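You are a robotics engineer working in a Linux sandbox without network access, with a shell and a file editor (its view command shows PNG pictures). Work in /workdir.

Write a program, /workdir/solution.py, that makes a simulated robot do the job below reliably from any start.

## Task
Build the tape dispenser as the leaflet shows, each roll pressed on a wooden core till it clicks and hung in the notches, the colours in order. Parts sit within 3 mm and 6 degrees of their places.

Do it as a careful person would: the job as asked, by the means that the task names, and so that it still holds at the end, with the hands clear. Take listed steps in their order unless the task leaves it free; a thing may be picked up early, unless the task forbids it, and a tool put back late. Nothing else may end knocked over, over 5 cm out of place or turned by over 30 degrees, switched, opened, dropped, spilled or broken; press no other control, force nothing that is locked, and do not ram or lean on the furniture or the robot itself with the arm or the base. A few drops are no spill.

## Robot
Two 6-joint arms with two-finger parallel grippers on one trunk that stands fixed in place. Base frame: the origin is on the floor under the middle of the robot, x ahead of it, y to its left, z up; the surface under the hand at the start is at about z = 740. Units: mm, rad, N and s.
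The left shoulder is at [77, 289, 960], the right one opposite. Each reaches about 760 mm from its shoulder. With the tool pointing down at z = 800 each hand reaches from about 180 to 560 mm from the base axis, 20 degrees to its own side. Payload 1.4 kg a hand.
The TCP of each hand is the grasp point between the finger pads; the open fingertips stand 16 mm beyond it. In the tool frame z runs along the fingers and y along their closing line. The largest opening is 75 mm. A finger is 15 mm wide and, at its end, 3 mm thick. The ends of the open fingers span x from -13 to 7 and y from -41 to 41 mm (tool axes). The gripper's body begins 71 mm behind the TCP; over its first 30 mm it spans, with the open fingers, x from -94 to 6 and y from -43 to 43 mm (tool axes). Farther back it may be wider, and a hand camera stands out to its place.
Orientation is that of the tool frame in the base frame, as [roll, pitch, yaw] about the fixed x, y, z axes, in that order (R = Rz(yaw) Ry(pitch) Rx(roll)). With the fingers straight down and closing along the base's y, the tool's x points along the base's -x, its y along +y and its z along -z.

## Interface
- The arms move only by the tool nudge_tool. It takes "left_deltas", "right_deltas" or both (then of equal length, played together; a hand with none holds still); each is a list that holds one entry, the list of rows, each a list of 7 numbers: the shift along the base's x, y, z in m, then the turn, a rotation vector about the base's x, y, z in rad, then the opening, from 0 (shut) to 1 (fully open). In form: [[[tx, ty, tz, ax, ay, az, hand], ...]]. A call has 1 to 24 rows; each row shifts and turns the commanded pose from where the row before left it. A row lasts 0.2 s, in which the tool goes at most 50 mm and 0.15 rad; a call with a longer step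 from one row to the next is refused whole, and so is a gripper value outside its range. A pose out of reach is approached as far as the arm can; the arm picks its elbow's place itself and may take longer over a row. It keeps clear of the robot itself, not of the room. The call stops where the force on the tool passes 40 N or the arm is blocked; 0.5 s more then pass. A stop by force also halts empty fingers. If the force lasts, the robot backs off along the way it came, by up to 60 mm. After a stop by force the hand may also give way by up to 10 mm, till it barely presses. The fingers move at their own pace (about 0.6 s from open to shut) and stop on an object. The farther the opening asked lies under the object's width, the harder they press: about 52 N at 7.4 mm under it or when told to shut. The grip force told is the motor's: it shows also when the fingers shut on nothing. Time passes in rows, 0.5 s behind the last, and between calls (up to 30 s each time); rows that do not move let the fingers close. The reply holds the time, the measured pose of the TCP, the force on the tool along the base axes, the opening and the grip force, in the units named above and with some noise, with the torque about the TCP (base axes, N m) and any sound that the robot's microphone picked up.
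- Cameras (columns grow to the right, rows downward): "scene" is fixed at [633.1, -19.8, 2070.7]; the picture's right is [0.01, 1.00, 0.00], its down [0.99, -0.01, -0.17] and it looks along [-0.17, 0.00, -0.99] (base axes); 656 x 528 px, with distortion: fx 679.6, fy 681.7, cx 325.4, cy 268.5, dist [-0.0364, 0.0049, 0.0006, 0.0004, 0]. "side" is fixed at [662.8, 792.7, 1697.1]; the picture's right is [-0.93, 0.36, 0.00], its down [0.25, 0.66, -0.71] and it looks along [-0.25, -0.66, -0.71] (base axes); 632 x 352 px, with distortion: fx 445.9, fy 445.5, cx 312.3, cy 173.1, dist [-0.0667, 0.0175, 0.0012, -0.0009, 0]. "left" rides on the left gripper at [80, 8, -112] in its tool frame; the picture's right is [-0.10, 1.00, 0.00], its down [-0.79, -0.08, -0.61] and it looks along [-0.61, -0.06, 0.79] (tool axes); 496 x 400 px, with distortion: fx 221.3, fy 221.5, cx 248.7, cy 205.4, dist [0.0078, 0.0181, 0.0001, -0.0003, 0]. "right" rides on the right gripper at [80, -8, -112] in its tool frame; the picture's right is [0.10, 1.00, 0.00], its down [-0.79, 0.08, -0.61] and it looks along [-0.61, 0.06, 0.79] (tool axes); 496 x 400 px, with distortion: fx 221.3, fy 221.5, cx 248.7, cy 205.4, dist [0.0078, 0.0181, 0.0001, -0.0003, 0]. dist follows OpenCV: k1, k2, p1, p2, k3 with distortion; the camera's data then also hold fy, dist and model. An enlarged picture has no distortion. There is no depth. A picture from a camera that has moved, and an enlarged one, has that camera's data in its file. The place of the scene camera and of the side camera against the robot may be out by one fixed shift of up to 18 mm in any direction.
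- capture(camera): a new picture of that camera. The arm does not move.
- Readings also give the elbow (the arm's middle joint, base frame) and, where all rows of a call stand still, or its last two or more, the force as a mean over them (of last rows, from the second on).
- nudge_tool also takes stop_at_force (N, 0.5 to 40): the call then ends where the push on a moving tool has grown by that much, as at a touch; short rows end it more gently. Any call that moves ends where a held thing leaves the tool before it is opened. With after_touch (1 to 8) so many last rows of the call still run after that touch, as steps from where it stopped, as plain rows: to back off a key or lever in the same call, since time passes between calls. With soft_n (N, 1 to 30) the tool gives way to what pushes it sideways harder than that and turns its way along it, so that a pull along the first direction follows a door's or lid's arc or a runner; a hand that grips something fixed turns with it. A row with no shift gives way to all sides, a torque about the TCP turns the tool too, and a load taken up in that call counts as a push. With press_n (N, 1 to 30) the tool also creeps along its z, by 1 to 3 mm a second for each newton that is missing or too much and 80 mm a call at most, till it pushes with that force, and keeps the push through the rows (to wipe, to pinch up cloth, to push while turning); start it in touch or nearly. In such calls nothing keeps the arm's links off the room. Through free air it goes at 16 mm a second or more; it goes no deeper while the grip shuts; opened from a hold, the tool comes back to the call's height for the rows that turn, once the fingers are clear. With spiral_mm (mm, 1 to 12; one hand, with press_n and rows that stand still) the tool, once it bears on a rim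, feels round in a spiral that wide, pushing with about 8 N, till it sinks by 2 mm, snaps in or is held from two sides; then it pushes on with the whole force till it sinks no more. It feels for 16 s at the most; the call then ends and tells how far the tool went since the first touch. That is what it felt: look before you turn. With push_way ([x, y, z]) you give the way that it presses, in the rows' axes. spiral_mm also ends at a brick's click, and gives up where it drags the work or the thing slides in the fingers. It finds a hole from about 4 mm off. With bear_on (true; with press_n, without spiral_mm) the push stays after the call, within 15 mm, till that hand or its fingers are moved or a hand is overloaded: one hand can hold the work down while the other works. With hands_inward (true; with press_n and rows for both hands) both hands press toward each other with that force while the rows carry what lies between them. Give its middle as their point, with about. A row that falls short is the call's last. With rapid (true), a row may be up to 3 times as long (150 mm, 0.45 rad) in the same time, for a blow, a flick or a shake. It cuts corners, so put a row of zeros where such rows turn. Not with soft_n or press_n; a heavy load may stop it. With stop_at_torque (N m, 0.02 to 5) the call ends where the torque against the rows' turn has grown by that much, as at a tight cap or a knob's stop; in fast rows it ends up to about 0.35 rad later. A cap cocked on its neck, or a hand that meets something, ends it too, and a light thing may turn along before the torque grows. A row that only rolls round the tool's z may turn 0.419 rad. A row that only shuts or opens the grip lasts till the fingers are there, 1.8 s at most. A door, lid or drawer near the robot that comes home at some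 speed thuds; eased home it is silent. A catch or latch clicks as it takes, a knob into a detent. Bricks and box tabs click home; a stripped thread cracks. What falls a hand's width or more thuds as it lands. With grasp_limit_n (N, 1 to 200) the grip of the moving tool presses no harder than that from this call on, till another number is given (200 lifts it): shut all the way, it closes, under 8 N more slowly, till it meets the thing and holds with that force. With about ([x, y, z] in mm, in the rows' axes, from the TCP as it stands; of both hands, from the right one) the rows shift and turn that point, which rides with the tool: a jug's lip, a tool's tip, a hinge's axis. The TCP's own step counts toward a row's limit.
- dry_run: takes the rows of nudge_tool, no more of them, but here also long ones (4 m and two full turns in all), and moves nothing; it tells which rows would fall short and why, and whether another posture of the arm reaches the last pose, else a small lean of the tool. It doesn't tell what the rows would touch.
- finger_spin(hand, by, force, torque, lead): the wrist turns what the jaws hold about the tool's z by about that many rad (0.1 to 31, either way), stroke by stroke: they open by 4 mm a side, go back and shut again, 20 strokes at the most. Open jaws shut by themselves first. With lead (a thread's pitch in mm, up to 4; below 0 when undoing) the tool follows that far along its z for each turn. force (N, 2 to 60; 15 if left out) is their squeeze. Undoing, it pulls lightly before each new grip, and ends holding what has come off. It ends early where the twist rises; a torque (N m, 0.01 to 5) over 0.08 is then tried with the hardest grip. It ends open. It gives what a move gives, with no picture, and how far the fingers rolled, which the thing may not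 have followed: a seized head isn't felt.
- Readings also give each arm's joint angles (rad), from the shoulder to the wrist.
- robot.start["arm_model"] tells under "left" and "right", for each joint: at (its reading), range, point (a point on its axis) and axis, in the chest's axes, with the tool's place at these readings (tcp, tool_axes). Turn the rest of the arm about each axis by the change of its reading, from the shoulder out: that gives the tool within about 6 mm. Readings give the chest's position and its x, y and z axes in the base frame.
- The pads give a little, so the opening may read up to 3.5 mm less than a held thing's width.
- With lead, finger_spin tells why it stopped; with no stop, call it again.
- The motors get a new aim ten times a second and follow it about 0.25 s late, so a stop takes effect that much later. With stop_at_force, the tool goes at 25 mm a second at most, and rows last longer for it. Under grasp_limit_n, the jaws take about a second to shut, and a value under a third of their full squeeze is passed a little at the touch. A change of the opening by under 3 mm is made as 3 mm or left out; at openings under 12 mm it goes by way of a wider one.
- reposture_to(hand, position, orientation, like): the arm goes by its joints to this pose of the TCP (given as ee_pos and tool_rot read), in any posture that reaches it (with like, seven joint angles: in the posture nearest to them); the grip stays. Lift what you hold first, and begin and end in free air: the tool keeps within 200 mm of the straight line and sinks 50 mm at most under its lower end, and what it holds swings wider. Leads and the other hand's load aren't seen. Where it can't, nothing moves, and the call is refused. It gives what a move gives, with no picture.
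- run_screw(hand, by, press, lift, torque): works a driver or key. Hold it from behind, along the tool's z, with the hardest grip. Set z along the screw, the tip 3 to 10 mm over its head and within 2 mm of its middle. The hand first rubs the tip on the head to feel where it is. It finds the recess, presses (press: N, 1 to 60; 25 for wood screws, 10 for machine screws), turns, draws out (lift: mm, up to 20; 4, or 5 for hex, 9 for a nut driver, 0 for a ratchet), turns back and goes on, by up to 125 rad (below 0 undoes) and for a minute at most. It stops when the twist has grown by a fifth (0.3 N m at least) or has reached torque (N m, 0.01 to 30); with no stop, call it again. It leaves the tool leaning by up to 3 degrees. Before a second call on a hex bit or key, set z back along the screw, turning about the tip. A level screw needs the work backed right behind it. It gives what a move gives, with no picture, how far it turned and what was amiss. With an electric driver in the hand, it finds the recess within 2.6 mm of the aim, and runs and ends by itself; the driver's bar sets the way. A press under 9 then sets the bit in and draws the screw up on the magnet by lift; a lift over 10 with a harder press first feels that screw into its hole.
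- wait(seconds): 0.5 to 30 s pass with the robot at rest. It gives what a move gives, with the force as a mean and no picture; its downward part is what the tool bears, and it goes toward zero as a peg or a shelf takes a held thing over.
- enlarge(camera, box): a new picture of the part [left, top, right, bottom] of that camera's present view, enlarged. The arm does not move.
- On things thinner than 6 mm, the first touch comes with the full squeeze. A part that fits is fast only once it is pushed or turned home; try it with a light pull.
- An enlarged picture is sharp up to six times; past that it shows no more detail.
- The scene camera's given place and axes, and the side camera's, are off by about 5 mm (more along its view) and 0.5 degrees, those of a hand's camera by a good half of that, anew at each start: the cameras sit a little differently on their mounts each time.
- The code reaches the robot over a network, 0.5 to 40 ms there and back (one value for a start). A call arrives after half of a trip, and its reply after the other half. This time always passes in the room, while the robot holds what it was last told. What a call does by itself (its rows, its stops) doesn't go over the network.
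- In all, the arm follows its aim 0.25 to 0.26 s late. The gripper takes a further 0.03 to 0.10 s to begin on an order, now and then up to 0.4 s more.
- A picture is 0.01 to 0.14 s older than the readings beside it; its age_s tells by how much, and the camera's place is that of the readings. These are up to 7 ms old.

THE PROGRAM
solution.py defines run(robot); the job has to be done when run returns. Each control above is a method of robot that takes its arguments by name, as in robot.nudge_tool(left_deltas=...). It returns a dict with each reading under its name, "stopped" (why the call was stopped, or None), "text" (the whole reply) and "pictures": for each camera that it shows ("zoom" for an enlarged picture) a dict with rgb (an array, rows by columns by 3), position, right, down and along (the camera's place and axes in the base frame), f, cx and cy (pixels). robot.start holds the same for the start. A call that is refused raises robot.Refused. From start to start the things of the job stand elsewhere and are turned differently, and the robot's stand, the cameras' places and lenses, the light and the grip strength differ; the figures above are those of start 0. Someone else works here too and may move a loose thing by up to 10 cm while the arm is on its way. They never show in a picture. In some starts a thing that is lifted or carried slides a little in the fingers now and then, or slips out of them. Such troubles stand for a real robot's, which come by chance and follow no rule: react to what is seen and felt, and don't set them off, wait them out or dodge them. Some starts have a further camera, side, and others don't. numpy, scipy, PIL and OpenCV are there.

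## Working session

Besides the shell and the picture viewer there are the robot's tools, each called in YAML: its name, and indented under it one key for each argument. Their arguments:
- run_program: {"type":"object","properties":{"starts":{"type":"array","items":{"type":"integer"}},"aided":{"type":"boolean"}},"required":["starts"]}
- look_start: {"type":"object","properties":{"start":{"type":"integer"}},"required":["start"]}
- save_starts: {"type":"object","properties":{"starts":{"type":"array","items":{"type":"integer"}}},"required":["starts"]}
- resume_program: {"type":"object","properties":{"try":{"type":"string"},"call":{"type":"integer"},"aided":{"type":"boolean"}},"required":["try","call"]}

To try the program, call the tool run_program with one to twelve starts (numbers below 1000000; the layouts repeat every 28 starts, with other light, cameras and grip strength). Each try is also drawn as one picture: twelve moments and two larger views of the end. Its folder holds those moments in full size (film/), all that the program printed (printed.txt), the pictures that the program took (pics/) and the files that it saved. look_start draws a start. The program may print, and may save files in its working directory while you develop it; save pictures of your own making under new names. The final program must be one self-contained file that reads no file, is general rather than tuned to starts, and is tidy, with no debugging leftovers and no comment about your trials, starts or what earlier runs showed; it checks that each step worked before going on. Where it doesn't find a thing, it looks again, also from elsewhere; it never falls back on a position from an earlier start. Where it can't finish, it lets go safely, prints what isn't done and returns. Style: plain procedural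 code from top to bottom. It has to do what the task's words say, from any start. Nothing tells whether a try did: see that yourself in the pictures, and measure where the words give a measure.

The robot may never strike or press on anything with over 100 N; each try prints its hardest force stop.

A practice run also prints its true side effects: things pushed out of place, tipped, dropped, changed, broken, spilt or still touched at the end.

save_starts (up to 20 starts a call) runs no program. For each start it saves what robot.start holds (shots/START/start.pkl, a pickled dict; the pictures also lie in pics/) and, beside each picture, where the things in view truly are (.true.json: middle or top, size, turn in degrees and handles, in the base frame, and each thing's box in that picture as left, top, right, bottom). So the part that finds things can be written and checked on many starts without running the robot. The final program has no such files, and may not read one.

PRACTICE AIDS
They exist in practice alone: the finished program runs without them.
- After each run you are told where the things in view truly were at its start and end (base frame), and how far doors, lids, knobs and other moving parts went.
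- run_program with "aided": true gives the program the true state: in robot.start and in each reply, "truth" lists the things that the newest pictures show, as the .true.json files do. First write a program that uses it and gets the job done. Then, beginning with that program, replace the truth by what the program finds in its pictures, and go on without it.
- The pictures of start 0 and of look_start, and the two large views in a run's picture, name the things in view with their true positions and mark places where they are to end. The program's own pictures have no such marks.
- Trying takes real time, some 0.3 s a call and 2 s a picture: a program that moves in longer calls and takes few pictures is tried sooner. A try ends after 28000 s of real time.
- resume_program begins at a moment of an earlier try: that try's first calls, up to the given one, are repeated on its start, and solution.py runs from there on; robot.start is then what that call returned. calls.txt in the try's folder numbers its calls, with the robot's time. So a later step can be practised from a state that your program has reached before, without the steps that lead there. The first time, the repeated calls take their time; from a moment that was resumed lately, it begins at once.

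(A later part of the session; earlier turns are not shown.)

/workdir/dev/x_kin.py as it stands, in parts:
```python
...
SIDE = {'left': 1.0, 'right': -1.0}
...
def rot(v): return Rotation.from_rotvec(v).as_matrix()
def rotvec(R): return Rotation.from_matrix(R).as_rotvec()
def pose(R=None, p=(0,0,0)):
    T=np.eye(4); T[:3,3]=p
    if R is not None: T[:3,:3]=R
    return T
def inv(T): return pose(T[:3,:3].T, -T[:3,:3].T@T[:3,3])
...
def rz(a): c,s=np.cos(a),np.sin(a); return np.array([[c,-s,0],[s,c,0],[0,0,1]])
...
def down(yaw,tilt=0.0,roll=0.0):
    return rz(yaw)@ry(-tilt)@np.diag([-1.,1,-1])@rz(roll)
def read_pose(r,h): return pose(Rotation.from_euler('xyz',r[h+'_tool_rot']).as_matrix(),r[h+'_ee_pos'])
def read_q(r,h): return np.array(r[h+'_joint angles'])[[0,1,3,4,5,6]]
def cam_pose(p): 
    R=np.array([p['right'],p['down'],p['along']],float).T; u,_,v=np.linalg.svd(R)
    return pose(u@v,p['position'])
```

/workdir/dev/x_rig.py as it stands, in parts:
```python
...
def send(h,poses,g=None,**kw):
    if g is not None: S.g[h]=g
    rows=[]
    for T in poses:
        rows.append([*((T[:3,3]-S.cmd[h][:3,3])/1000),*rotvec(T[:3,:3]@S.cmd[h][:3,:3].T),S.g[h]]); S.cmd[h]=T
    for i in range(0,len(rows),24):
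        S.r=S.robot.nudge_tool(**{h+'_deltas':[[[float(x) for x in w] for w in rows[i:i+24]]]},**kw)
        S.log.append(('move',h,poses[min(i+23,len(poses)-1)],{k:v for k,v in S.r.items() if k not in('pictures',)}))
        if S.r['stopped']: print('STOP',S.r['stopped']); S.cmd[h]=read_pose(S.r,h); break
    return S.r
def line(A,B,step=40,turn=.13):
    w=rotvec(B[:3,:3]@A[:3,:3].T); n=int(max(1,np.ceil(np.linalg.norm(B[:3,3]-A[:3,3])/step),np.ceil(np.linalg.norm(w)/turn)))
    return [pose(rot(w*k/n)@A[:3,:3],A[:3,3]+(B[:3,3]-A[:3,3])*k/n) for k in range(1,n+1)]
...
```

run_program:
  starts: [17]

```text
start 17: the program ran to its end; ended at 39 s after 40 calls; force stops 0; side effects: none; picture: runs/006_start17/film.png
truly, at the start (base frame, mm): dispenser base middle [401.0, -71.0, 748.0], turned -36.0 degrees; notched cheek middle [694.0, 37.0, 772.0], turned -135.0 degrees; notched cheek middle [669.0, 11.0, 772.0], turned -135.0 degrees; notched cheek middle [643.0, -14.0, 772.0], turned -135.0 degrees; notched cheek middle [618.0, -40.0, 772.0], turned -135.0 degrees; notched cheek middle [593.0, -65.0, 772.0], turned -135.0 degrees; combed rail middle [555.0, 53.0, 757.0], turned -135.0 degrees; wooden core middle [424.0, -285.0, 761.0], turned -135.0 degrees; wooden core middle [252.0, -386.0, 754.0], turned -59.0 degrees; wooden core middle [319.0, -158.0, 754.0], turned 158.0 degrees; wooden core middle [319.0, -288.0, 761.0], turned -135.0 degrees; red tape roll middle [404.0, -465.0, 747.0], turned -98.0 degrees; yellow tape roll middle [514.0, -157.0, 747.0], turned -36.0 degrees; green tape roll middle [195.0, -292.0, 747.0], turned -143.0 degrees; blue tape roll middle [453.0, 38.0, 747.0], turned 21.0 degrees; leaflet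 middle [623.0, -283.0, 873.0], turned -135.0 degrees
truly, at the end (base frame, mm): dispenser base middle [360.0, -95.0, 748.0], turned -38.0 degrees; notched cheek middle [694.0, 37.0, 772.0], turned -135.0 degrees; notched cheek middle [669.0, 11.0, 772.0], turned -135.0 degrees; notched cheek middle [643.0, -14.0, 772.0], turned -135.0 degrees; notched cheek middle [618.0, -40.0, 772.0], turned -135.0 degrees; notched cheek middle [593.0, -65.0, 772.0], turned -135.0 degrees; combed rail middle [555.0, 53.0, 757.0], turned -135.0 degrees; wooden core middle [424.0, -285.0, 761.0], turned -135.0 degrees; wooden core middle [252.0, -386.0, 754.0], turned -59.0 degrees; wooden core middle [319.0, -158.0, 754.0], turned 158.0 degrees; wooden core middle [319.0, -288.0, 761.0], turned -135.0 degrees; red tape roll middle [404.0, -465.0, 747.0], turned -98.0 degrees; yellow tape roll middle [514.0, -157.0, 747.0], turned -36.0 degrees; green tape roll middle [195.0, -292.0, 747.0], turned -143.0 degrees; blue tape roll middle [453.0, 38.0, 747.0], turned 21.0 degrees; leaflet middle [623.0, -283.0, 873.0], turned -135.0 degrees
{'position': array([319.1, -99.4, 945. ]), 'right': array([0.63, 0.77, 0.01]), 'down': array([ 0.61, -0.5 ,  0.62]), 'along': array([ 0.48, -0.38, -0.79]), 'f': 222.2, 'cx': 248.3, 'cy': 202.1, 'age_s': 0.025, 'rgb': (394, 496, 3)}
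{'position': array([319.1, -99.4, 944.9]), 'right': array([0.63, 0.77, 0.01]), 'down': array([ 0.61, -0.5 ,  0.62]), 'along': array([ 0.48, -0.38, -0.79]), 'f': 438.8, 'cx': 249.1, 'cy': 286.1, 'age_s': 0.022, 'rgb': (394, 496, 3)}
no ik [470.   0. 900.]
no ik [450.  50. 900.]
no ik [450. -50. 830.]
```

```bash
cd /workdir; cat > tmp/mont.py <<'E'
import sys,cv2,numpy as np
def mont(ims,out,cols=4,w=480,labels=None):
    t=[]
    for i,im in enumerate(ims):
        s=w/im.shape[1]; im=cv2.resize(im,None,fx=s,fy=s,interpolation=cv2.INTER_AREA if s<1 else cv2.INTER_CUBIC)
        if labels: cv2.putText(im,str(labels[i]),(4,16),0,.5,(0,0,0),3); cv2.putText(im,str(labels[i]),(4,16),0,.5,(0,255,255),1)
        t.append(im)
    H=max(i.shape[0] for i in t); o=np.zeros((H*((len(t)+cols-1)//cols),w*min(cols,len(t)),3),'u1')
    for i,im in enumerate(t): o[i//cols*H:i//cols*H+im.shape[0],i%cols*w:i%cols*w+im.shape[1]]=im[:,:w]
    cv2.imwrite(out,o)
if __name__=='__main__':
    cols,w=int(sys.argv[1]),int(sys.argv[2]); fs=sys.argv[3:]
    mont([cv2.imread(f) for f in fs],'/workdir/tmp/a.png',cols,w,[f.split('/')[-1][:-4] for f in fs])
E
ls runs/006_start17/pics/*.png | tr '\n' ' '; cd runs/006_start17/pics; python3 /workdir/tmp/mont.py 4 480 002_right.png 004_right.png 005_zoom.png 006_zoom.png $(ls *_right.png | sed -n '7,8p') $(ls *_left.png | sed -n '2,5p') $(ls *_scene.png | tail -1) $(ls *_side.png | tail -1)
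```

```text
runs/006_start17/pics/000_left.png runs/006_start17/pics/000_right.png runs/006_start17/pics/000_scene.png runs/006_start17/pics/000_side.png runs/006_start17/pics/003_right.png runs/006_start17/pics/006_right.png runs/006_start17/pics/007_zoom.png runs/006_start17/pics/008_zoom.png runs/006_start17/pics/010_right.png runs/006_start17/pics/012_right.png runs/006_start17/pics/015_right.png runs/006_start17/pics/017_right.png runs/006_start17/pics/019_right.png runs/006_start17/pics/022_right.png runs/006_start17/pics/024_right.png runs/006_start17/pics/026_right.png runs/006_start17/pics/029_right.png runs/006_start17/pics/031_right.png runs/006_start17/pics/035_left.png runs/006_start17/pics/037_left.png runs/006_start17/pics/039_left.png runs/006_start17/pics/040_scene.png runs/006_start17/pics/041_side.png runs/006_start17/pics/043_left.png runs/006_start17/pics/045_left.png [ WARN:0@0.014] global loadsave.cpp:275 findDecoder imread_('002_right.png'): can't open/read file: check file path/integrity
[ WARN:0@0.014] global loadsave.cpp:275 findDecoder imread_('004_right.png'): can't open/read file: check file path/integrity
[ WARN:0@0.014] global loadsave.cpp:275 findDecoder imread_('005_zoom.png'): can't open/read file: check file path/integrity
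[ WARN:0@0.014] global loadsave.cpp:275 findDecoder imread_('006_zoom.png'): can't open/read file: check file path/integrity
Traceback (most recent call last):
  File "/workdir/tmp/mont.py", line 13, in <module>
    mont([cv2.imread(f) for f in fs],'/workdir/tmp/a.png',cols,w,[f.split('/')[-1][:-4] for f in fs])
    ~~~~^^^^^^^^^^^^^^^^^^^^^^^^^^^^^^^^^^^^^^^^^^^^^^^^^^^^^^^^^^^^^^^^^^^^^^^^^^^^^^^^^^^^^^^^^^^^^
  File "/workdir/tmp/mont.py", line 5, in mont
    s=w/im.shape[1]; im=cv2.resize(im,None,fx=s,fy=s,interpolation=cv2.INTER_AREA if s<1 else cv2.INTER_CUBIC)
        ^^^^^^^^
AttributeError: 'NoneType' object has no attribute 'shape'
```

View /workdir/tmp/a.png

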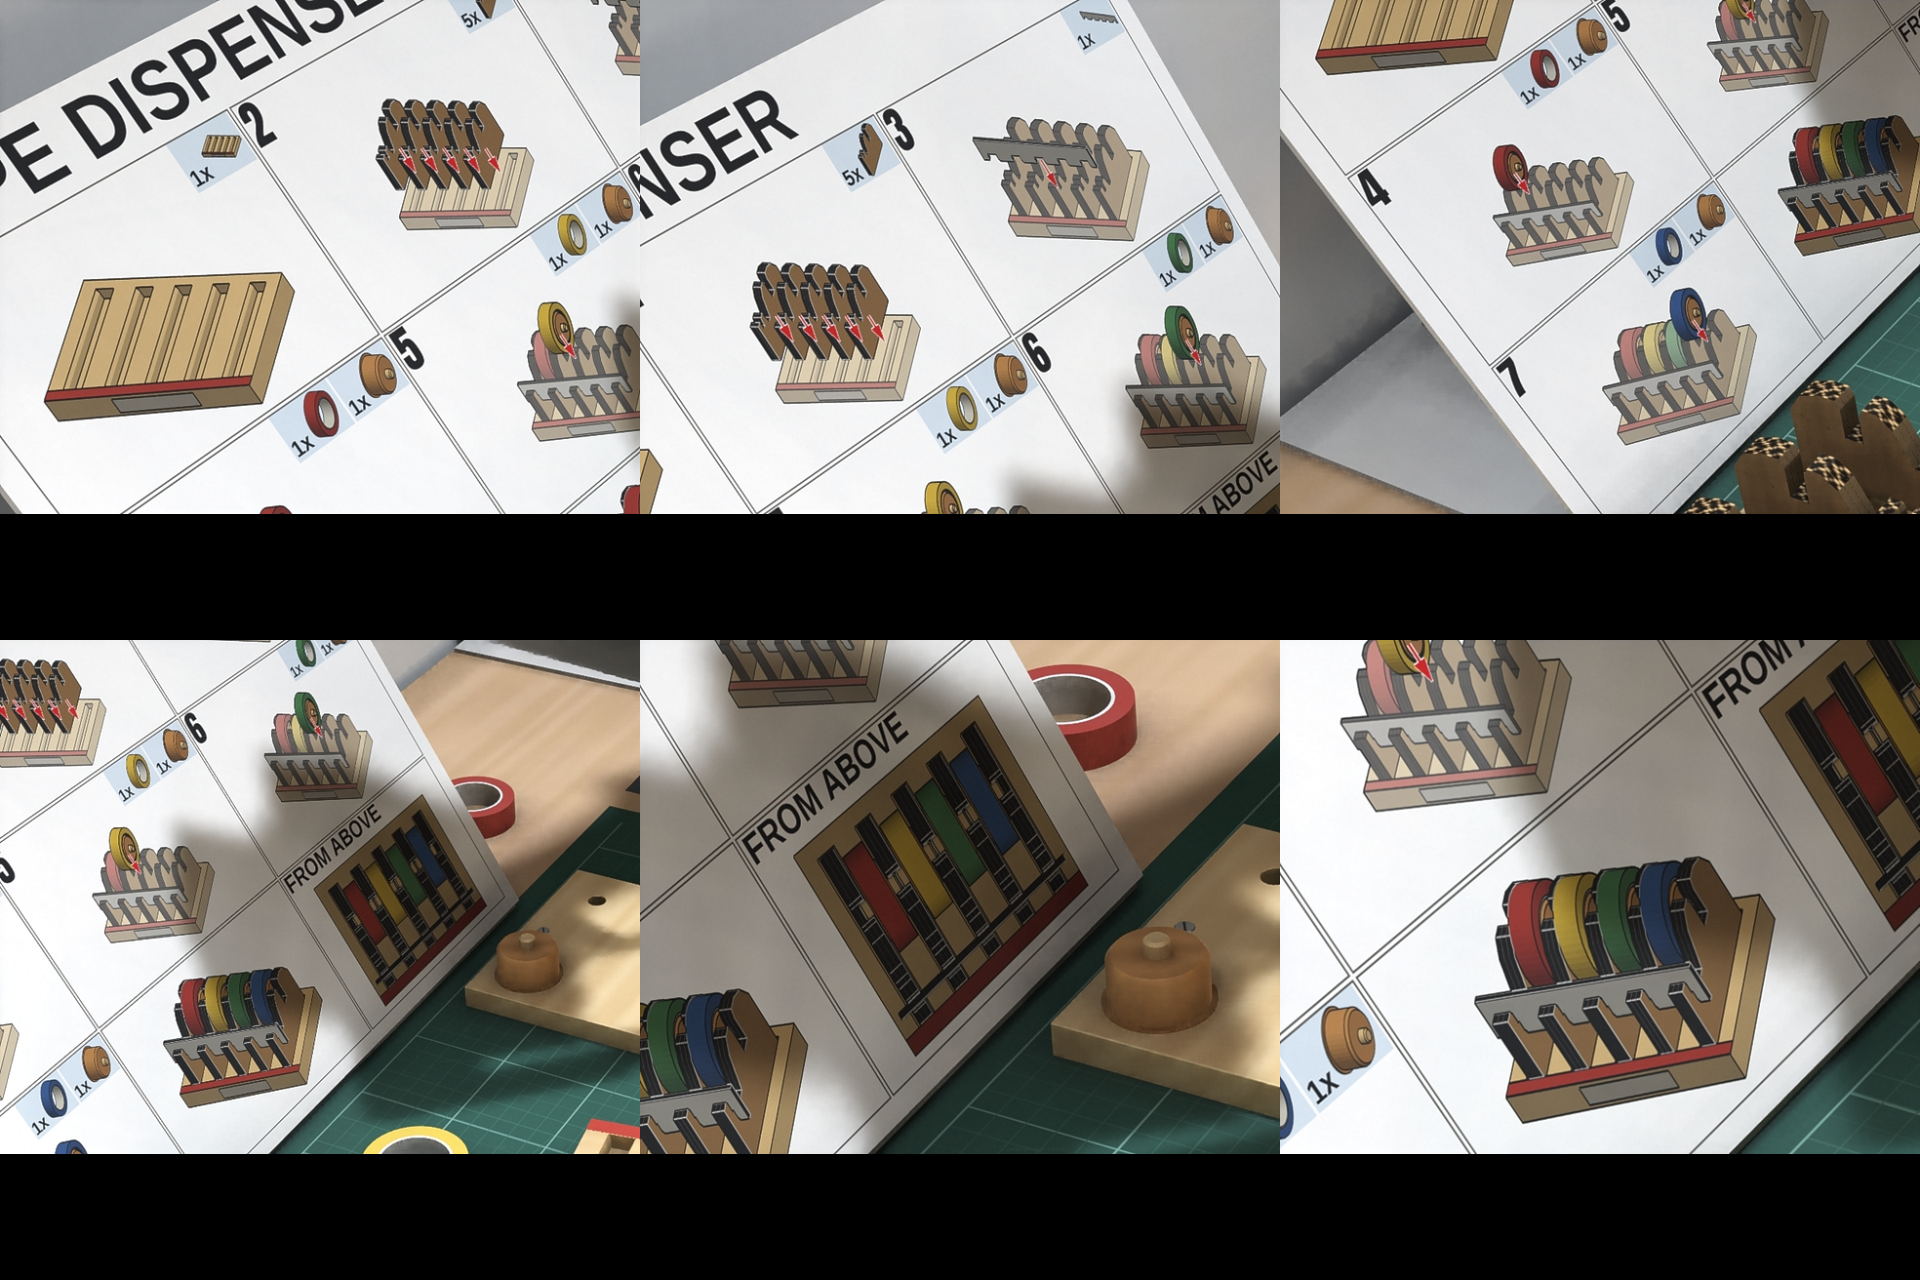

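```bash
cd /workdir/runs/006_start17/pics; rm /workdir/tmp/a.png; python3 /workdir/tmp/mont.py 4 480 003_right.png 007_zoom.png 008_zoom.png 017_right.png 019_right.png 024_right.png 035_left.png 037_left.png 039_left.png 043_left.png 040_scene.png 041_side.png
```

```text
(no output)
```

View /workdir/tmp/a.png

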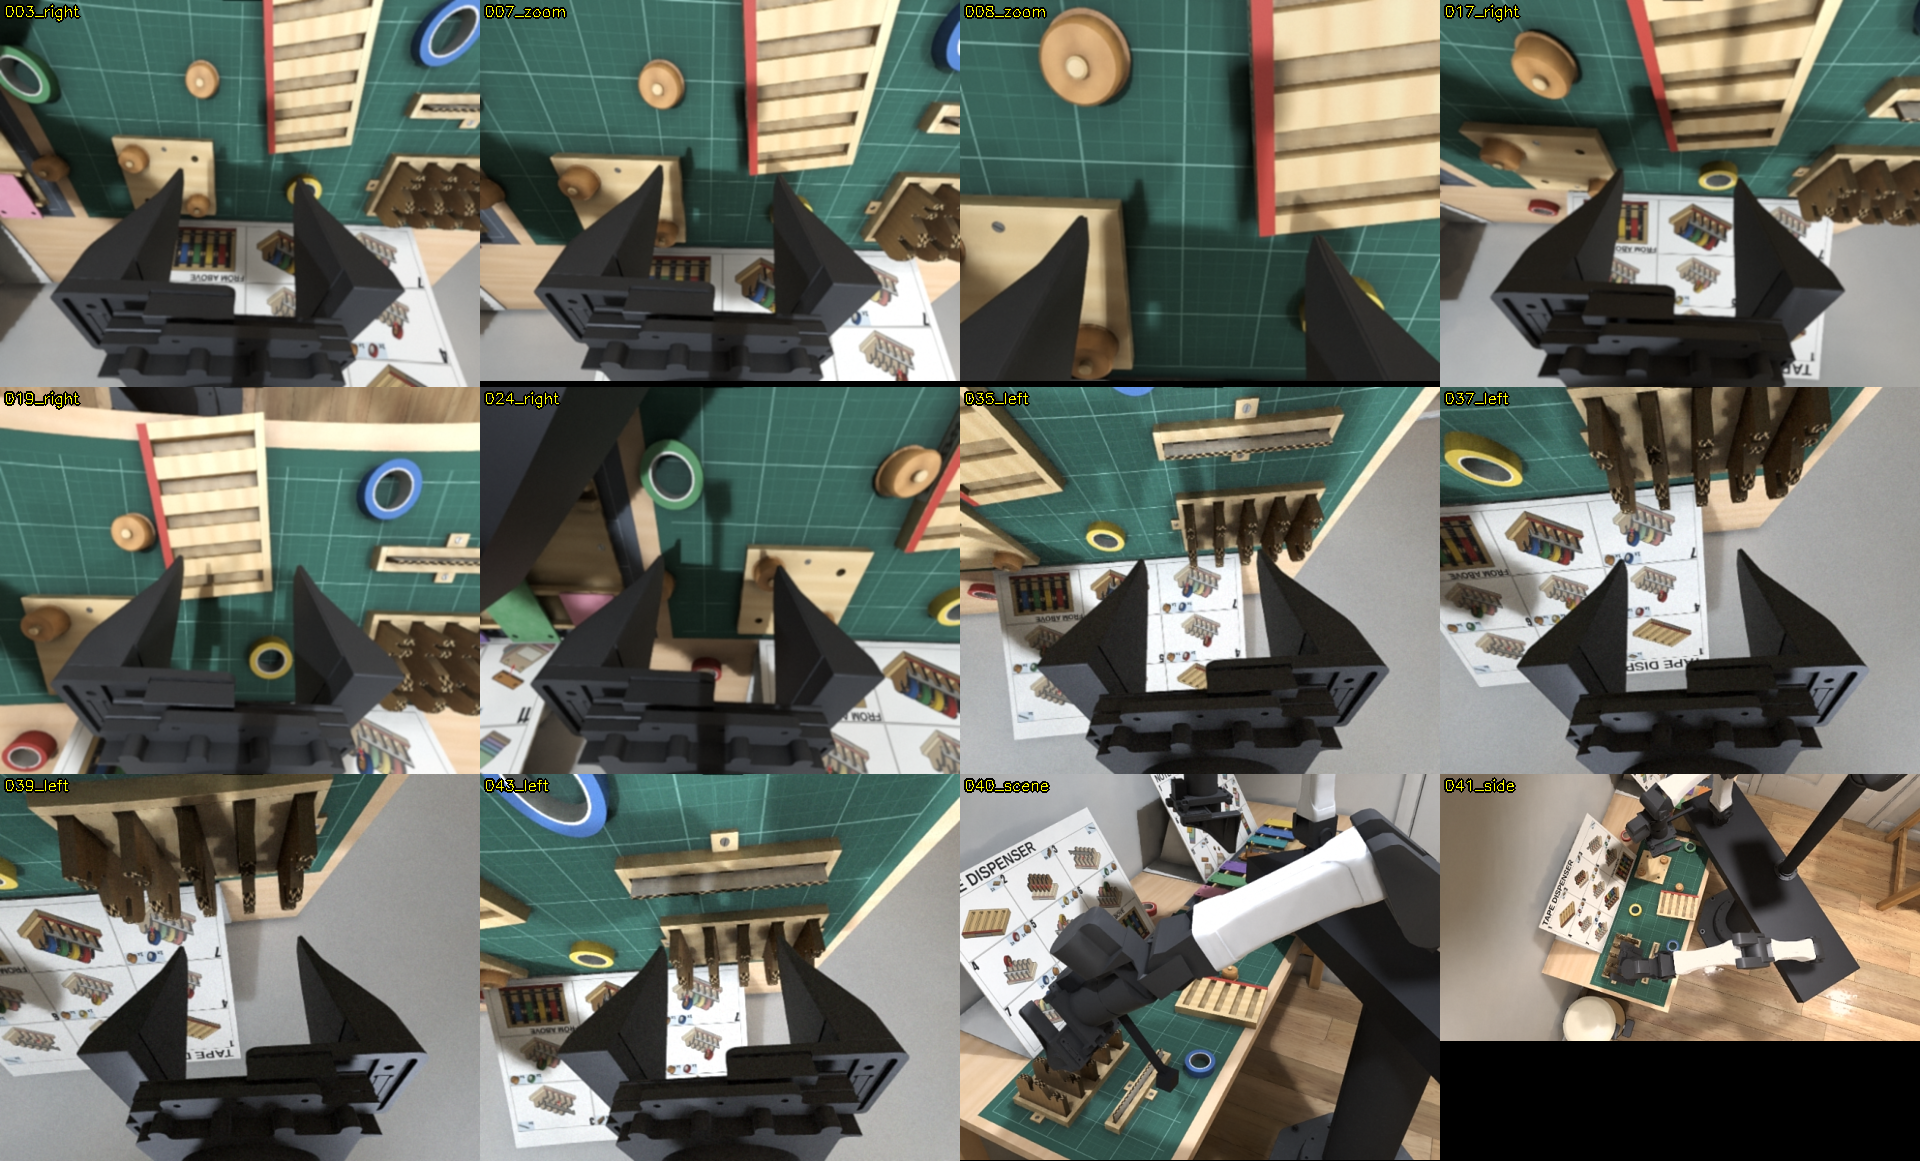

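```bash
cd /workdir; cat > tmp/common.py <<'E'
import sys; sys.path.insert(0,'/workdir/tmp')
exec(open('/workdir/dev/x_kin.py').read())
from mont import mont
import json,glob
def load_start(s): return pickle.load(open(f'/workdir/shots/{s}/start.pkl','rb'))
def things(s):
    th={}
    for f in glob.glob(f'/workdir/shots/{s%28}/pics/*.true.json'):
        for t in json.load(open(f))['things']: th[(t['name'],tuple(t['centre']))]=t
    return list(th.values())
def table_truth(s):
    r=[t for t in things(s) if t['name']=='combed rail'][0]
    return pose(rz(np.radians(r['yaw'])),[*r['centre'][:2],740])
def proj(p,C,X):
    Y=(np.asarray(X,float)-C[:3,3])@C[:3,:3]; x=Y[...,0]/Y[...,2]; y=Y[...,1]/Y[...,2]
    if 'dist' in p:
        k1,k2,p1,p2,_=p['dist']; r=x*x+y*y; g=1+k1*r+k2*r*r
        x,y=x*g+2*p1*x*y+p2*(r+2*x*x),y*g+p1*(r+2*y*y)+2*p2*x*y
    return np.stack([p['f']*x+p['cx'],p.get('fy',p['f'])*y+p['cy']],-1)
def ortho(p,C,x0,x1,y0,y1,res=1,z=0):
    xs=np.arange(x0,x1,res);ys=np.arange(y1,y0,-res);X,Y=np.meshgrid(xs,ys)
    u=proj(p,C,np.stack([X,Y,0*X+z],-1)).astype('f4')
    return cv2.remap(p['rgb'],u[...,0],u[...,1],cv2.INTER_CUBIC)
E
cat > tmp/t.py <<'E'
exec(open('tmp/common.py').read())
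ims=[]
for s in(3,13,24,16):
    p=load_start(s)['pictures']['scene'];C=inv(table_truth(s))@cam_pose(p)
    o=ortho(p,C,-200,600,-150,400,.85)
    for x in range(-200,600,100): cv2.putText(o,str(x),(int((x+200)/.85),640),0,.4,(255,0,0),1);cv2.line(o,(int((x+200)/.85),620),(int((x+200)/.85),650),(255,0,0))
    for y in range(-100,400,100): cv2.putText(o,str(y),(0,int((400-y)/.85)),0,.4,(255,0,0),1);cv2.line(o,(0,int((400-y)/.85)),(30,int((400-y)/.85)),(255,0,0))
    ims.append(o[...,::-1])
mont(ims,'tmp/a.png',2,940)
E
python3 tmp/t.py
```

```text
(no output)
```

View /workdir/tmp/a.png

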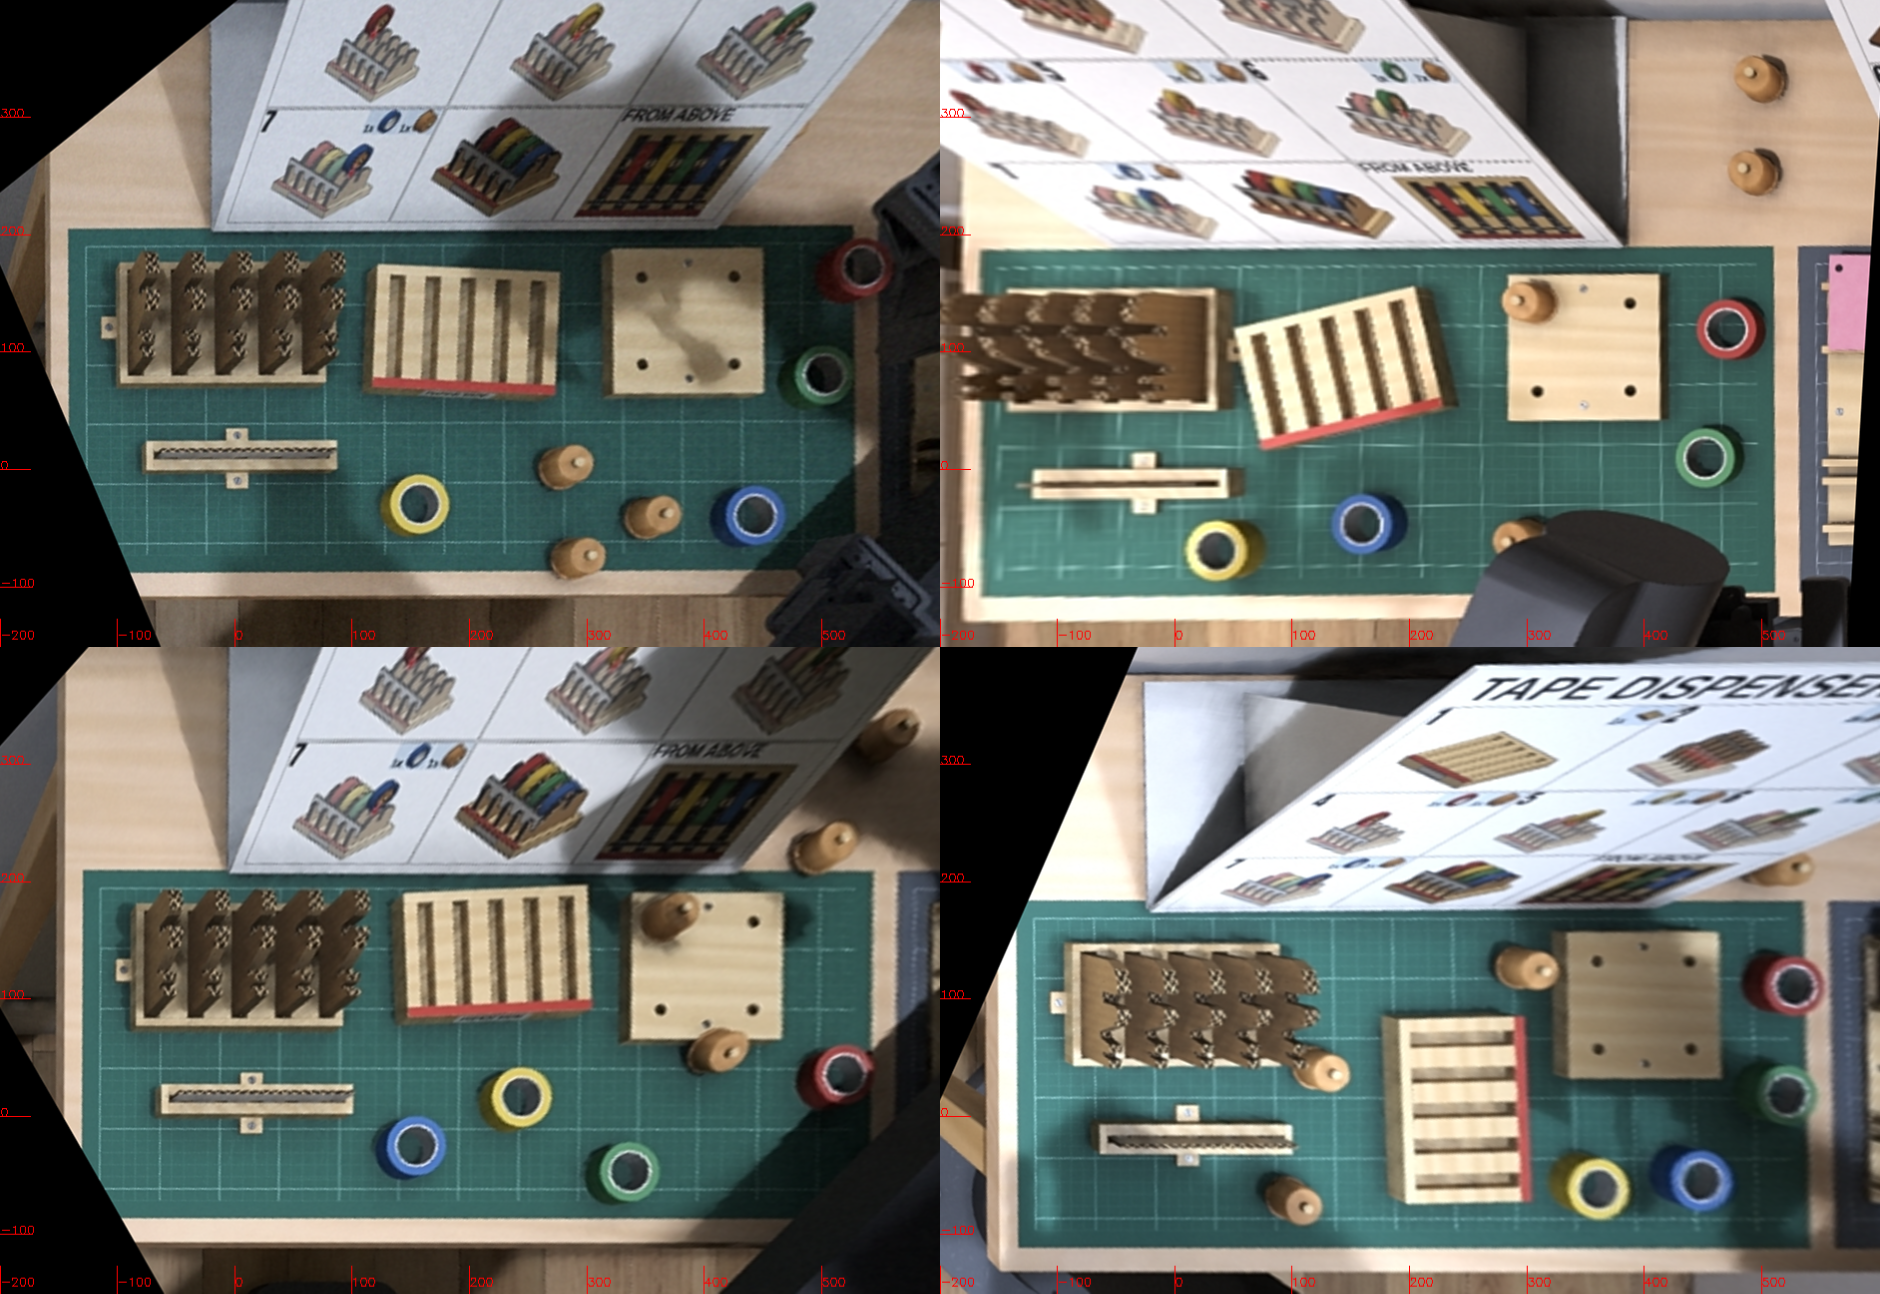

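```bash
cd /workdir
cat > dev/x_mat.py <<'E'
def project(pic, C, X):
    Y = (np.asarray(X, float) - C[:3, 3]) @ C[:3, :3]
    d = np.maximum(Y[..., 2], 1e-3)
    return np.stack([pic['f'] * Y[..., 0] / d + pic['cx'], pic['f'] * Y[..., 1] / d + pic['cy']], -1)
def rays(pic, u):
    u=np.asarray(u,float)
    return np.stack([(u[..., 0] - pic['cx']) / pic['f'], (u[..., 1] - pic['cy']) / pic['f'], np.ones(u.shape[:-1])], -1)
def on_plane(pic,C,u,z=0):
    d=rays(pic,u)@C[:3,:3].T
    return C[:3,3]+d*((z-C[2,3])/d[...,2])[...,None]
def prepare(p):
    rgb = p['rgb']
    if 'dist' in p:
        K = np.array([[p['f'], 0, p['cx']], [0, p['fy'], p['cy']], [0, 0, 1]])
        K2 = K.copy(); K2[1, 1] = p['f']
        mx, my = cv2.initUndistortRectifyMap(K, np.array(p['dist'], float), None, K2, rgb.shape[1::-1], cv2.CV_32F)
        rgb = cv2.remap(rgb, mx, my, cv2.INTER_CUBIC)
    return {'rgb': rgb, 'f': p['f'], 'cx': p['cx'], 'cy': p['cy'], 'told': cam_pose(p), 'img': rgb.astype(np.float32)}
def sample(img, u):
    m = np.asarray(u, np.float32).reshape(-1, 2); n=len(m)
    m = np.concatenate([m, np.zeros((-n % 1024, 2), np.float32)]).reshape(-1, 1024, 2)
    out = cv2.remap(img, m, None, cv2.INTER_LINEAR, borderMode=cv2.BORDER_CONSTANT)
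    return out.reshape((-1,) + img.shape[2:])[:n].reshape(np.shape(u)[:-1] + img.shape[2:])
def mat_mask(pic):
    r, g, b = cv2.split(cv2.GaussianBlur(pic['img'], (0, 0), 1.2) + 4)
    return (g > 1.2 * r) & (b > 0.72 * g) & (b < 1.25 * g)
def grid_points(pic):
    sigma = 1.1 if pic['f'] < 900 else 1.6
    L = np.log(cv2.GaussianBlur(pic['img'].mean(2), (0, 0), sigma) + 12)
    d = lambda a, b: cv2.Sobel(L, cv2.CV_32F, a, b, ksize=3) / (8 if a + b == 1 else 4)
    gx, gy, xx, xy, yy = d(1, 0), d(0, 1), d(2, 0), d(1, 1), d(0, 2)
    root = np.hypot(xx - yy, 2 * xy); lam = (xx + yy - root) / 2
    ang = 0.5 * np.arctan2(-2 * xy, yy - xx); nx, ny = np.cos(ang), np.sin(ang)
    t = -(gx * nx + gy * ny) / np.minimum(lam, -1e-6)
    ok = (lam < -0.004) & (np.abs(t) < 0.55) & (np.abs(lam + root) < -0.45 * lam)
    v, u = np.nonzero(ok)
    n = np.stack([nx[ok], ny[ok]], 1); p = np.stack([u, v], 1) + t[ok][:, None] * n
    m = mat_mask(pic).astype(np.float32)
    keep = (sample(m, p + 3 * sigma * n) > 0.9) & (sample(m, p - 3 * sigma * n) > 0.9)
    rgb=sample(pic['img'],p); keep&=rgb[:,1]>1.05*rgb[:,0]
    return p[keep], n[keep], -lam[ok][keep]
def grid_turn(pic, R, p, n, w):
    r = rays(pic, p); N = np.cross(r, np.c_[-n[:, 1], n[:, 0], 0 * w]); N /= np.linalg.norm(N, axis=1)[:, None]
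    R0=R
    for s in (0.15, 0.12, 0.08, 0.06, 0.05, 0.04):
        M = N @ R.T; k = np.argmin(np.abs(M[:, :2]), 1); e = M[np.arange(len(k)), k]
        J = np.cross(M, np.eye(3)[k]); W = w / w.mean() / (1 + (e / s) ** 2) ** 2/0.05**2/6
        R = rot(-np.linalg.solve(J.T * W @ J + np.eye(3)/0.06**2, J.T @ (W * e)+rotvec(R@R0.T)/0.06**2)) @ R
    return R, 1 - k
def grid_lock(pic, C, span=25):
    p, n, w = grid_points(pic)
    R, k = grid_turn(pic, C[:3, :3], p, n, w)
    d = rays(pic, p) @ R.T; ok = d[:, 2] < -0.2 * np.linalg.norm(d, axis=1)
    a = (d[np.arange(len(k)), k] / -d[:, 2])[ok]; k = k[ok]; w = w[ok] ** 1.5
    hs = C[2, 3] + np.arange(-span, span+.1, 1.0)
    z = np.array([np.exp(2j * np.pi / 50 * np.outer(hs, a[k == j])) @ w[k == j] for j in (0, 1)])
    i = np.argmax(np.abs(z).sum(0))
    xy = C[:2, 3] + (-np.angle(z[:, i]) * 50 / 2 / np.pi - C[:2, 3] + 25) % 50 - 25
    return pose(R, [*xy, hs[i]])
def grid_fit(pic, C):
    p, n, w = grid_points(pic); r = rays(pic, p)
    strong = w > np.percentile(w, 60)
    for pitch, s in ((50, 8), (50, 5), (50, 3), (50, 2), (50, 1.2), (50,.8), (10, 0.6), (10, 0.4),(10,.4)):
        X = on_plane(pic, C, p); T = on_plane(pic, C, p + np.c_[-n[:, 1], n[:, 0]]) - X
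        k = np.argmin(np.abs(T[:, :2]), 1); i = np.arange(len(k))
        straight = np.abs(T[i, k]) < 0.3 * np.abs(T[i, 1 - k])
        e = (X[i, k] + pitch / 2) % pitch - pitch / 2
        V = X - C[:3, 3]; G = np.eye(3)[k] - np.outer(V[i, k] / V[:, 2], [0, 0, 1])
        mm = np.abs((on_plane(pic, C, p + n) - X)[i, k]) + 1e-6
        J = np.c_[G, np.cross(V, G)]
        W = straight * (strong | (pitch == 10)) * (mm<3)* np.minimum(w / np.percentile(w, 80), 1)**2 / (1 + (e / np.maximum(s,.5*mm)) ** 2) ** 2 / mm ** 2
        H = J.T * W @ J + np.diag([1e-2] * 3 + [100] * 3)
        x = -np.linalg.solve(H, J.T @ (W * e))
        C = pose(rot(x[3:]) @ C[:3, :3], C[:3, 3] + x[:3])
    good = straight & (np.abs(e) < .7*mm)
    return C, dict(H=H, n=good.sum(), frac=(good*w).sum()/max((straight*w).sum(),1e-9), rms=np.sqrt(np.mean((e/mm)[good]**2)), p=p, good=good)
E
cat > tmp/t.py <<'E'
exec(open('tmp/common.py').read());exec(open('dev/x_mat.py').read())
L=pickle.load(open('runs/006_start17/log.pkl','rb'))
B=table_truth(17)@pose(None,[-130,175,0])
ims=[]
for e in L:
    if e[0]!='pic':continue
    pic=prepare(e[3]);C0=inv(B)@pic['told'];t=time.time()
    C1=grid_lock(pic,C0);C,i=grid_fit(pic,C1);t=time.time()-t
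    s=''
    if e[1] in SIDE:
        T=read_pose(e[4],e[1]);X=inv(T)@pic['told'];Tt=B@C@inv(X);D=inv(T)@Tt
        s=f"tool dp {D[:3,3]} dr {np.degrees(rotvec(D[:3,:3]))} world dp {Tt[:3,3]-T[:3,3]} q {read_q(e[4],e[1])}"
    print(e[1],e[2],i['n'],'%.2f %.2f'%(i['frac'],i['rms']),'lock %.1f'%np.linalg.norm((C-C1)[:3,3]),s)
E
python3 tmp/t.py
```

```text
right 0 4699 0.92 0.28 lock 17.2 tool dp [0.1  3.44 3.82] dr [0.16 0.87 3.46] world dp [ 2.34  2.5  -3.84] q [0.32 0.4  1.66 1.09 1.57 1.11]
right 1 5751 0.94 0.28 lock 11.9 tool dp [-0.08  2.77  3.57] dr [0.14 0.93 3.43] world dp [ 2.05  1.92 -3.54] q [0.33 0.5  1.8  0.84 1.57 1.11]
right full 6246 0.97 0.29 lock 13.3 tool dp [-0.05  2.73  3.49] dr [0.12 0.88 3.42] world dp [ 2.    1.92 -3.45] q [0.33 0.5  1.8  0.84 1.57 1.11]
right half 6320 0.94 0.30 lock 10.4 tool dp [0.16 2.61 3.69] dr [0.13 0.81 3.44] world dp [ 1.77  1.98 -3.66] q [0.33 0.5  1.8  0.84 1.57 1.11]
right 2 3102 0.96 0.28 lock 7.6 tool dp [-1.13  4.09  4.03] dr [-0.57  0.52  3.53] world dp [ 1.2   4.08 -4.02] q [0.39 0.58 1.68 0.88 1.57 0.4 ]
right 3 3677 0.95 0.30 lock 12.4 tool dp [-1.65  4.11  5.01] dr [-1.03  0.27  3.44] world dp [-1.67  4.1  -5.01] q [ 0.47  0.59  1.67  0.88  1.57 -0.3 ]
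right 4 4108 0.96 0.27 lock 9.5 tool dp [-0.55  1.1   4.34] dr [0.85 0.37 3.35] world dp [ 1.04 -0.57 -4.35] q [0.32 0.41 1.96 0.79 1.57 1.88]
right 5 2719 0.91 0.30 lock 11.0 tool dp [-1.28  1.37  5.71] dr [0.78 0.86 2.92] world dp [ 3.72 -1.84 -4.35] q [0.64 0.53 1.76 0.78 2.08 1.42]
right 6 4887 0.94 0.29 lock 9.2 tool dp [0.08 5.27 3.81] dr [-0.27  0.6   3.3 ] world dp [ 2.8   4.66 -3.55] q [0.31 0.79 1.43 1.08 1.27 1.07]
right 7 4430 0.95 0.28 lock 9.9 tool dp [3.25 5.57 3.65] dr [-0.4   0.93  3.19] world dp [ 1.64  6.25 -3.62] q [0.06 0.29 2.12 0.74 1.56 0.85]
right 8 4279 0.93 0.28 lock 8.8 tool dp [3.73 6.83 3.69] dr [-0.87  0.93  3.18] world dp [ 2.2   7.47 -3.66] q [-0.13  0.03  2.44  0.69  1.57  0.66]
right 9 3443 0.93 0.29 lock 8.6 tool dp [-2.55  1.45  6.2 ] dr [-0.2   1.14  3.27] world dp [ 3.67  1.51 -5.59] q [0.61 1.1  0.71 1.17 1.67 0.61]
right 11 5039 0.94 0.28 lock 20.3 tool dp [1.42 4.16 4.46] dr [0.17 0.8  3.1 ] world dp [ 1.9   3.93 -4.49] q [0.33 0.43 1.64 1.08 1.58 1.11]
right 12 5881 0.94 0.28 lock 16.3 tool dp [0.98 3.48 3.66] dr [0.19 0.77 3.15] world dp [ 1.79  3.16 -3.64] q [0.33 0.5  1.79 0.84 1.58 1.11]
left 1 2624 0.87 0.28 lock 15.8 tool dp [-1.77  4.66 -1.94] dr [-0.84 -1.49 -1.17] world dp [3.79 2.8  2.53] q [ 0.53  0.89  0.94  0.88  1.48 -0.22]
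left 2 822 0.93 0.27 lock 13.4 tool dp [-2.96  1.09 -5.29] dr [-0.74 -1.77 -0.73] world dp [-0.46  1.91  5.83] q [ 0.46  0.96  1.02  0.4   1.36 -0.23]
left 3 235 0.65 0.25 lock 17.5 tool dp [ 31.38 -23.39  -6.41] dr [ 3.49 -6.72 -0.51] world dp [-34.33   0.94 -19.83] q [ 0.37  1.04  1.01  0.26  1.27 -0.27]
scene  2754 0.97 0.26 lock 60.2 
side  855 0.95 0.25 lock 22.2 
left 4 3231 0.90 0.31 lock 6.8 tool dp [-0.92  4.09 -2.42] dr [-0.89 -1.57 -0.98] world dp [2.62 3.18 2.53] q [ 0.44  0.93  1.14  0.59  1.4  -0.29]
left 5 2435 0.88 0.29 lock 6.6 tool dp [-1.15  1.07 -1.75] dr [-0.66 -1.5  -0.97] world dp [0.88 0.64 2.08] q [ 0.73  0.81  1.36  0.47  1.54 -0.05]
```

```bash
cd /workdir; cat >> tmp/common.py <<'E'
def load_png(f):
    p=json.load(open(f[:-4]+'.json')); p['rgb']=cv2.imread(f)[...,::-1].copy(); return p
def rect(pic,C,O,U,V,ur,vr,res=.15,tick=5):
    us=np.arange(*ur,res);vs=np.arange(vr[1],vr[0],-res);A,B=np.meshgrid(us,vs)
    X=np.array(O,float)+A[...,None]*np.array(U,float)+B[...,None]*np.array(V,float)
    u=proj(pic,C,X).astype('f4'); o=cv2.remap(pic['rgb'],u[...,0],u[...,1],cv2.INTER_CUBIC)[...,::-1].copy()
    for a in np.arange(np.ceil(ur[0]/tick)*tick,ur[1],tick):
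        for b in np.arange(np.ceil(vr[0]/tick)*tick,vr[1],tick):
            cv2.circle(o,(int(round((a-ur[0])/res)),int(round((vr[1]-b)/res))),1,(255,0,255),-1)
        if a%(2*tick)==0: cv2.putText(o,'%d'%a,(int((a-ur[0])/res)-10,o.shape[0]-3),0,.4,(255,0,255),1)
    for b in np.arange(np.ceil(vr[0]/tick)*tick,vr[1],tick):
        if b%(2*tick)==0: cv2.putText(o,'%d'%b,(0,int((vr[1]-b)/res)+4),0,.4,(255,0,255),1)
    return o
E
cat > tmp/t.py <<'E'
exec(open('tmp/common.py').read());exec(open('dev/x_mat.py').read())
B=table_truth(17)@pose(None,[-130,175,0]);off=pose(None,[-130,175,0])
pic=prepare(load_png('runs/003_start17/pics/000_scene.png'));C0=inv(B)@pic['told']
C,i=grid_fit(pic,C0);C,i=grid_fit(pic,C);print(i['frac'],i['n'],(C-C0)[:3,3],np.degrees(rotvec(C[:3,:3]@C0[:3,:3].T)))
# joint refinement over all zooms
from scipy.optimize import least_squares
Z=[prepare(load_png(f'runs/003_start17/pics/{k:03d}_zoom.png')) for k in range(7,13)]
R=[];K=[];Tg=[]
for z in Z:
    p,n,w=grid_points(z);X=on_plane(z,C,p);T=on_plane(z,C,p+np.c_[-n[:,1],n[:,0]])-X;k=np.argmin(abs(T[:,:2]),1);x=X[np.arange(len(k)),k];t=np.round(x/10)*10;ok=(abs(x-t)<2)&(w>np.median(w))
    R.append(rays(z,p)[ok]);K.append(k[ok]);Tg.append(t[ok])
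R,K,Tg=map(np.concatenate,(R,K,Tg))
def mk(x):return pose(rot(x[3:])@C[:3,:3],C[:3,3]+x[:3])
def f(x):
    c=mk(x);d=R@c[:3,:3].T;X=c[:3,3]-d*(c[2,3]/d[:,2])[:,None];return X[np.arange(len(K)),K]-Tg
s=least_squares(f,np.zeros(6),loss='cauchy',f_scale=.2,x_scale=[1,1,1,.001,.001,.001]);print(s.x,np.median(abs(s.fun)));C=off@mk(s.x)
pickle.dump(C,open('tmp/C17.pkl','wb'))
ims=[rect(Z[0],C,[-86-4.8,0,0],[0,1,0],[0,0,1],(55,165),(-5,70),.12),rect(Z[0],C,[0,0,14],[1,0,0],[0,1,0],(-115,85),(50,170),.22),
 rect(Z[1],C,[0,0,14],[1,0,0],[0,1,0],(-90,90),(-30,30),.19),rect(Z[1],C,[0,-1.5,0],[1,0,0],[0,0,1],(-90,90),(-10,40),.19)]
mont(ims,'tmp/a.png',2,930)
E
python3 tmp/t.py
```

```text
0.9775508 3612 [  1.54  -0.01 -16.73] [ 0.25 -0.23  0.18]
[ 0.16  0.12  0.22 -0.   -0.    0.  ] 0.10234462267735012
```

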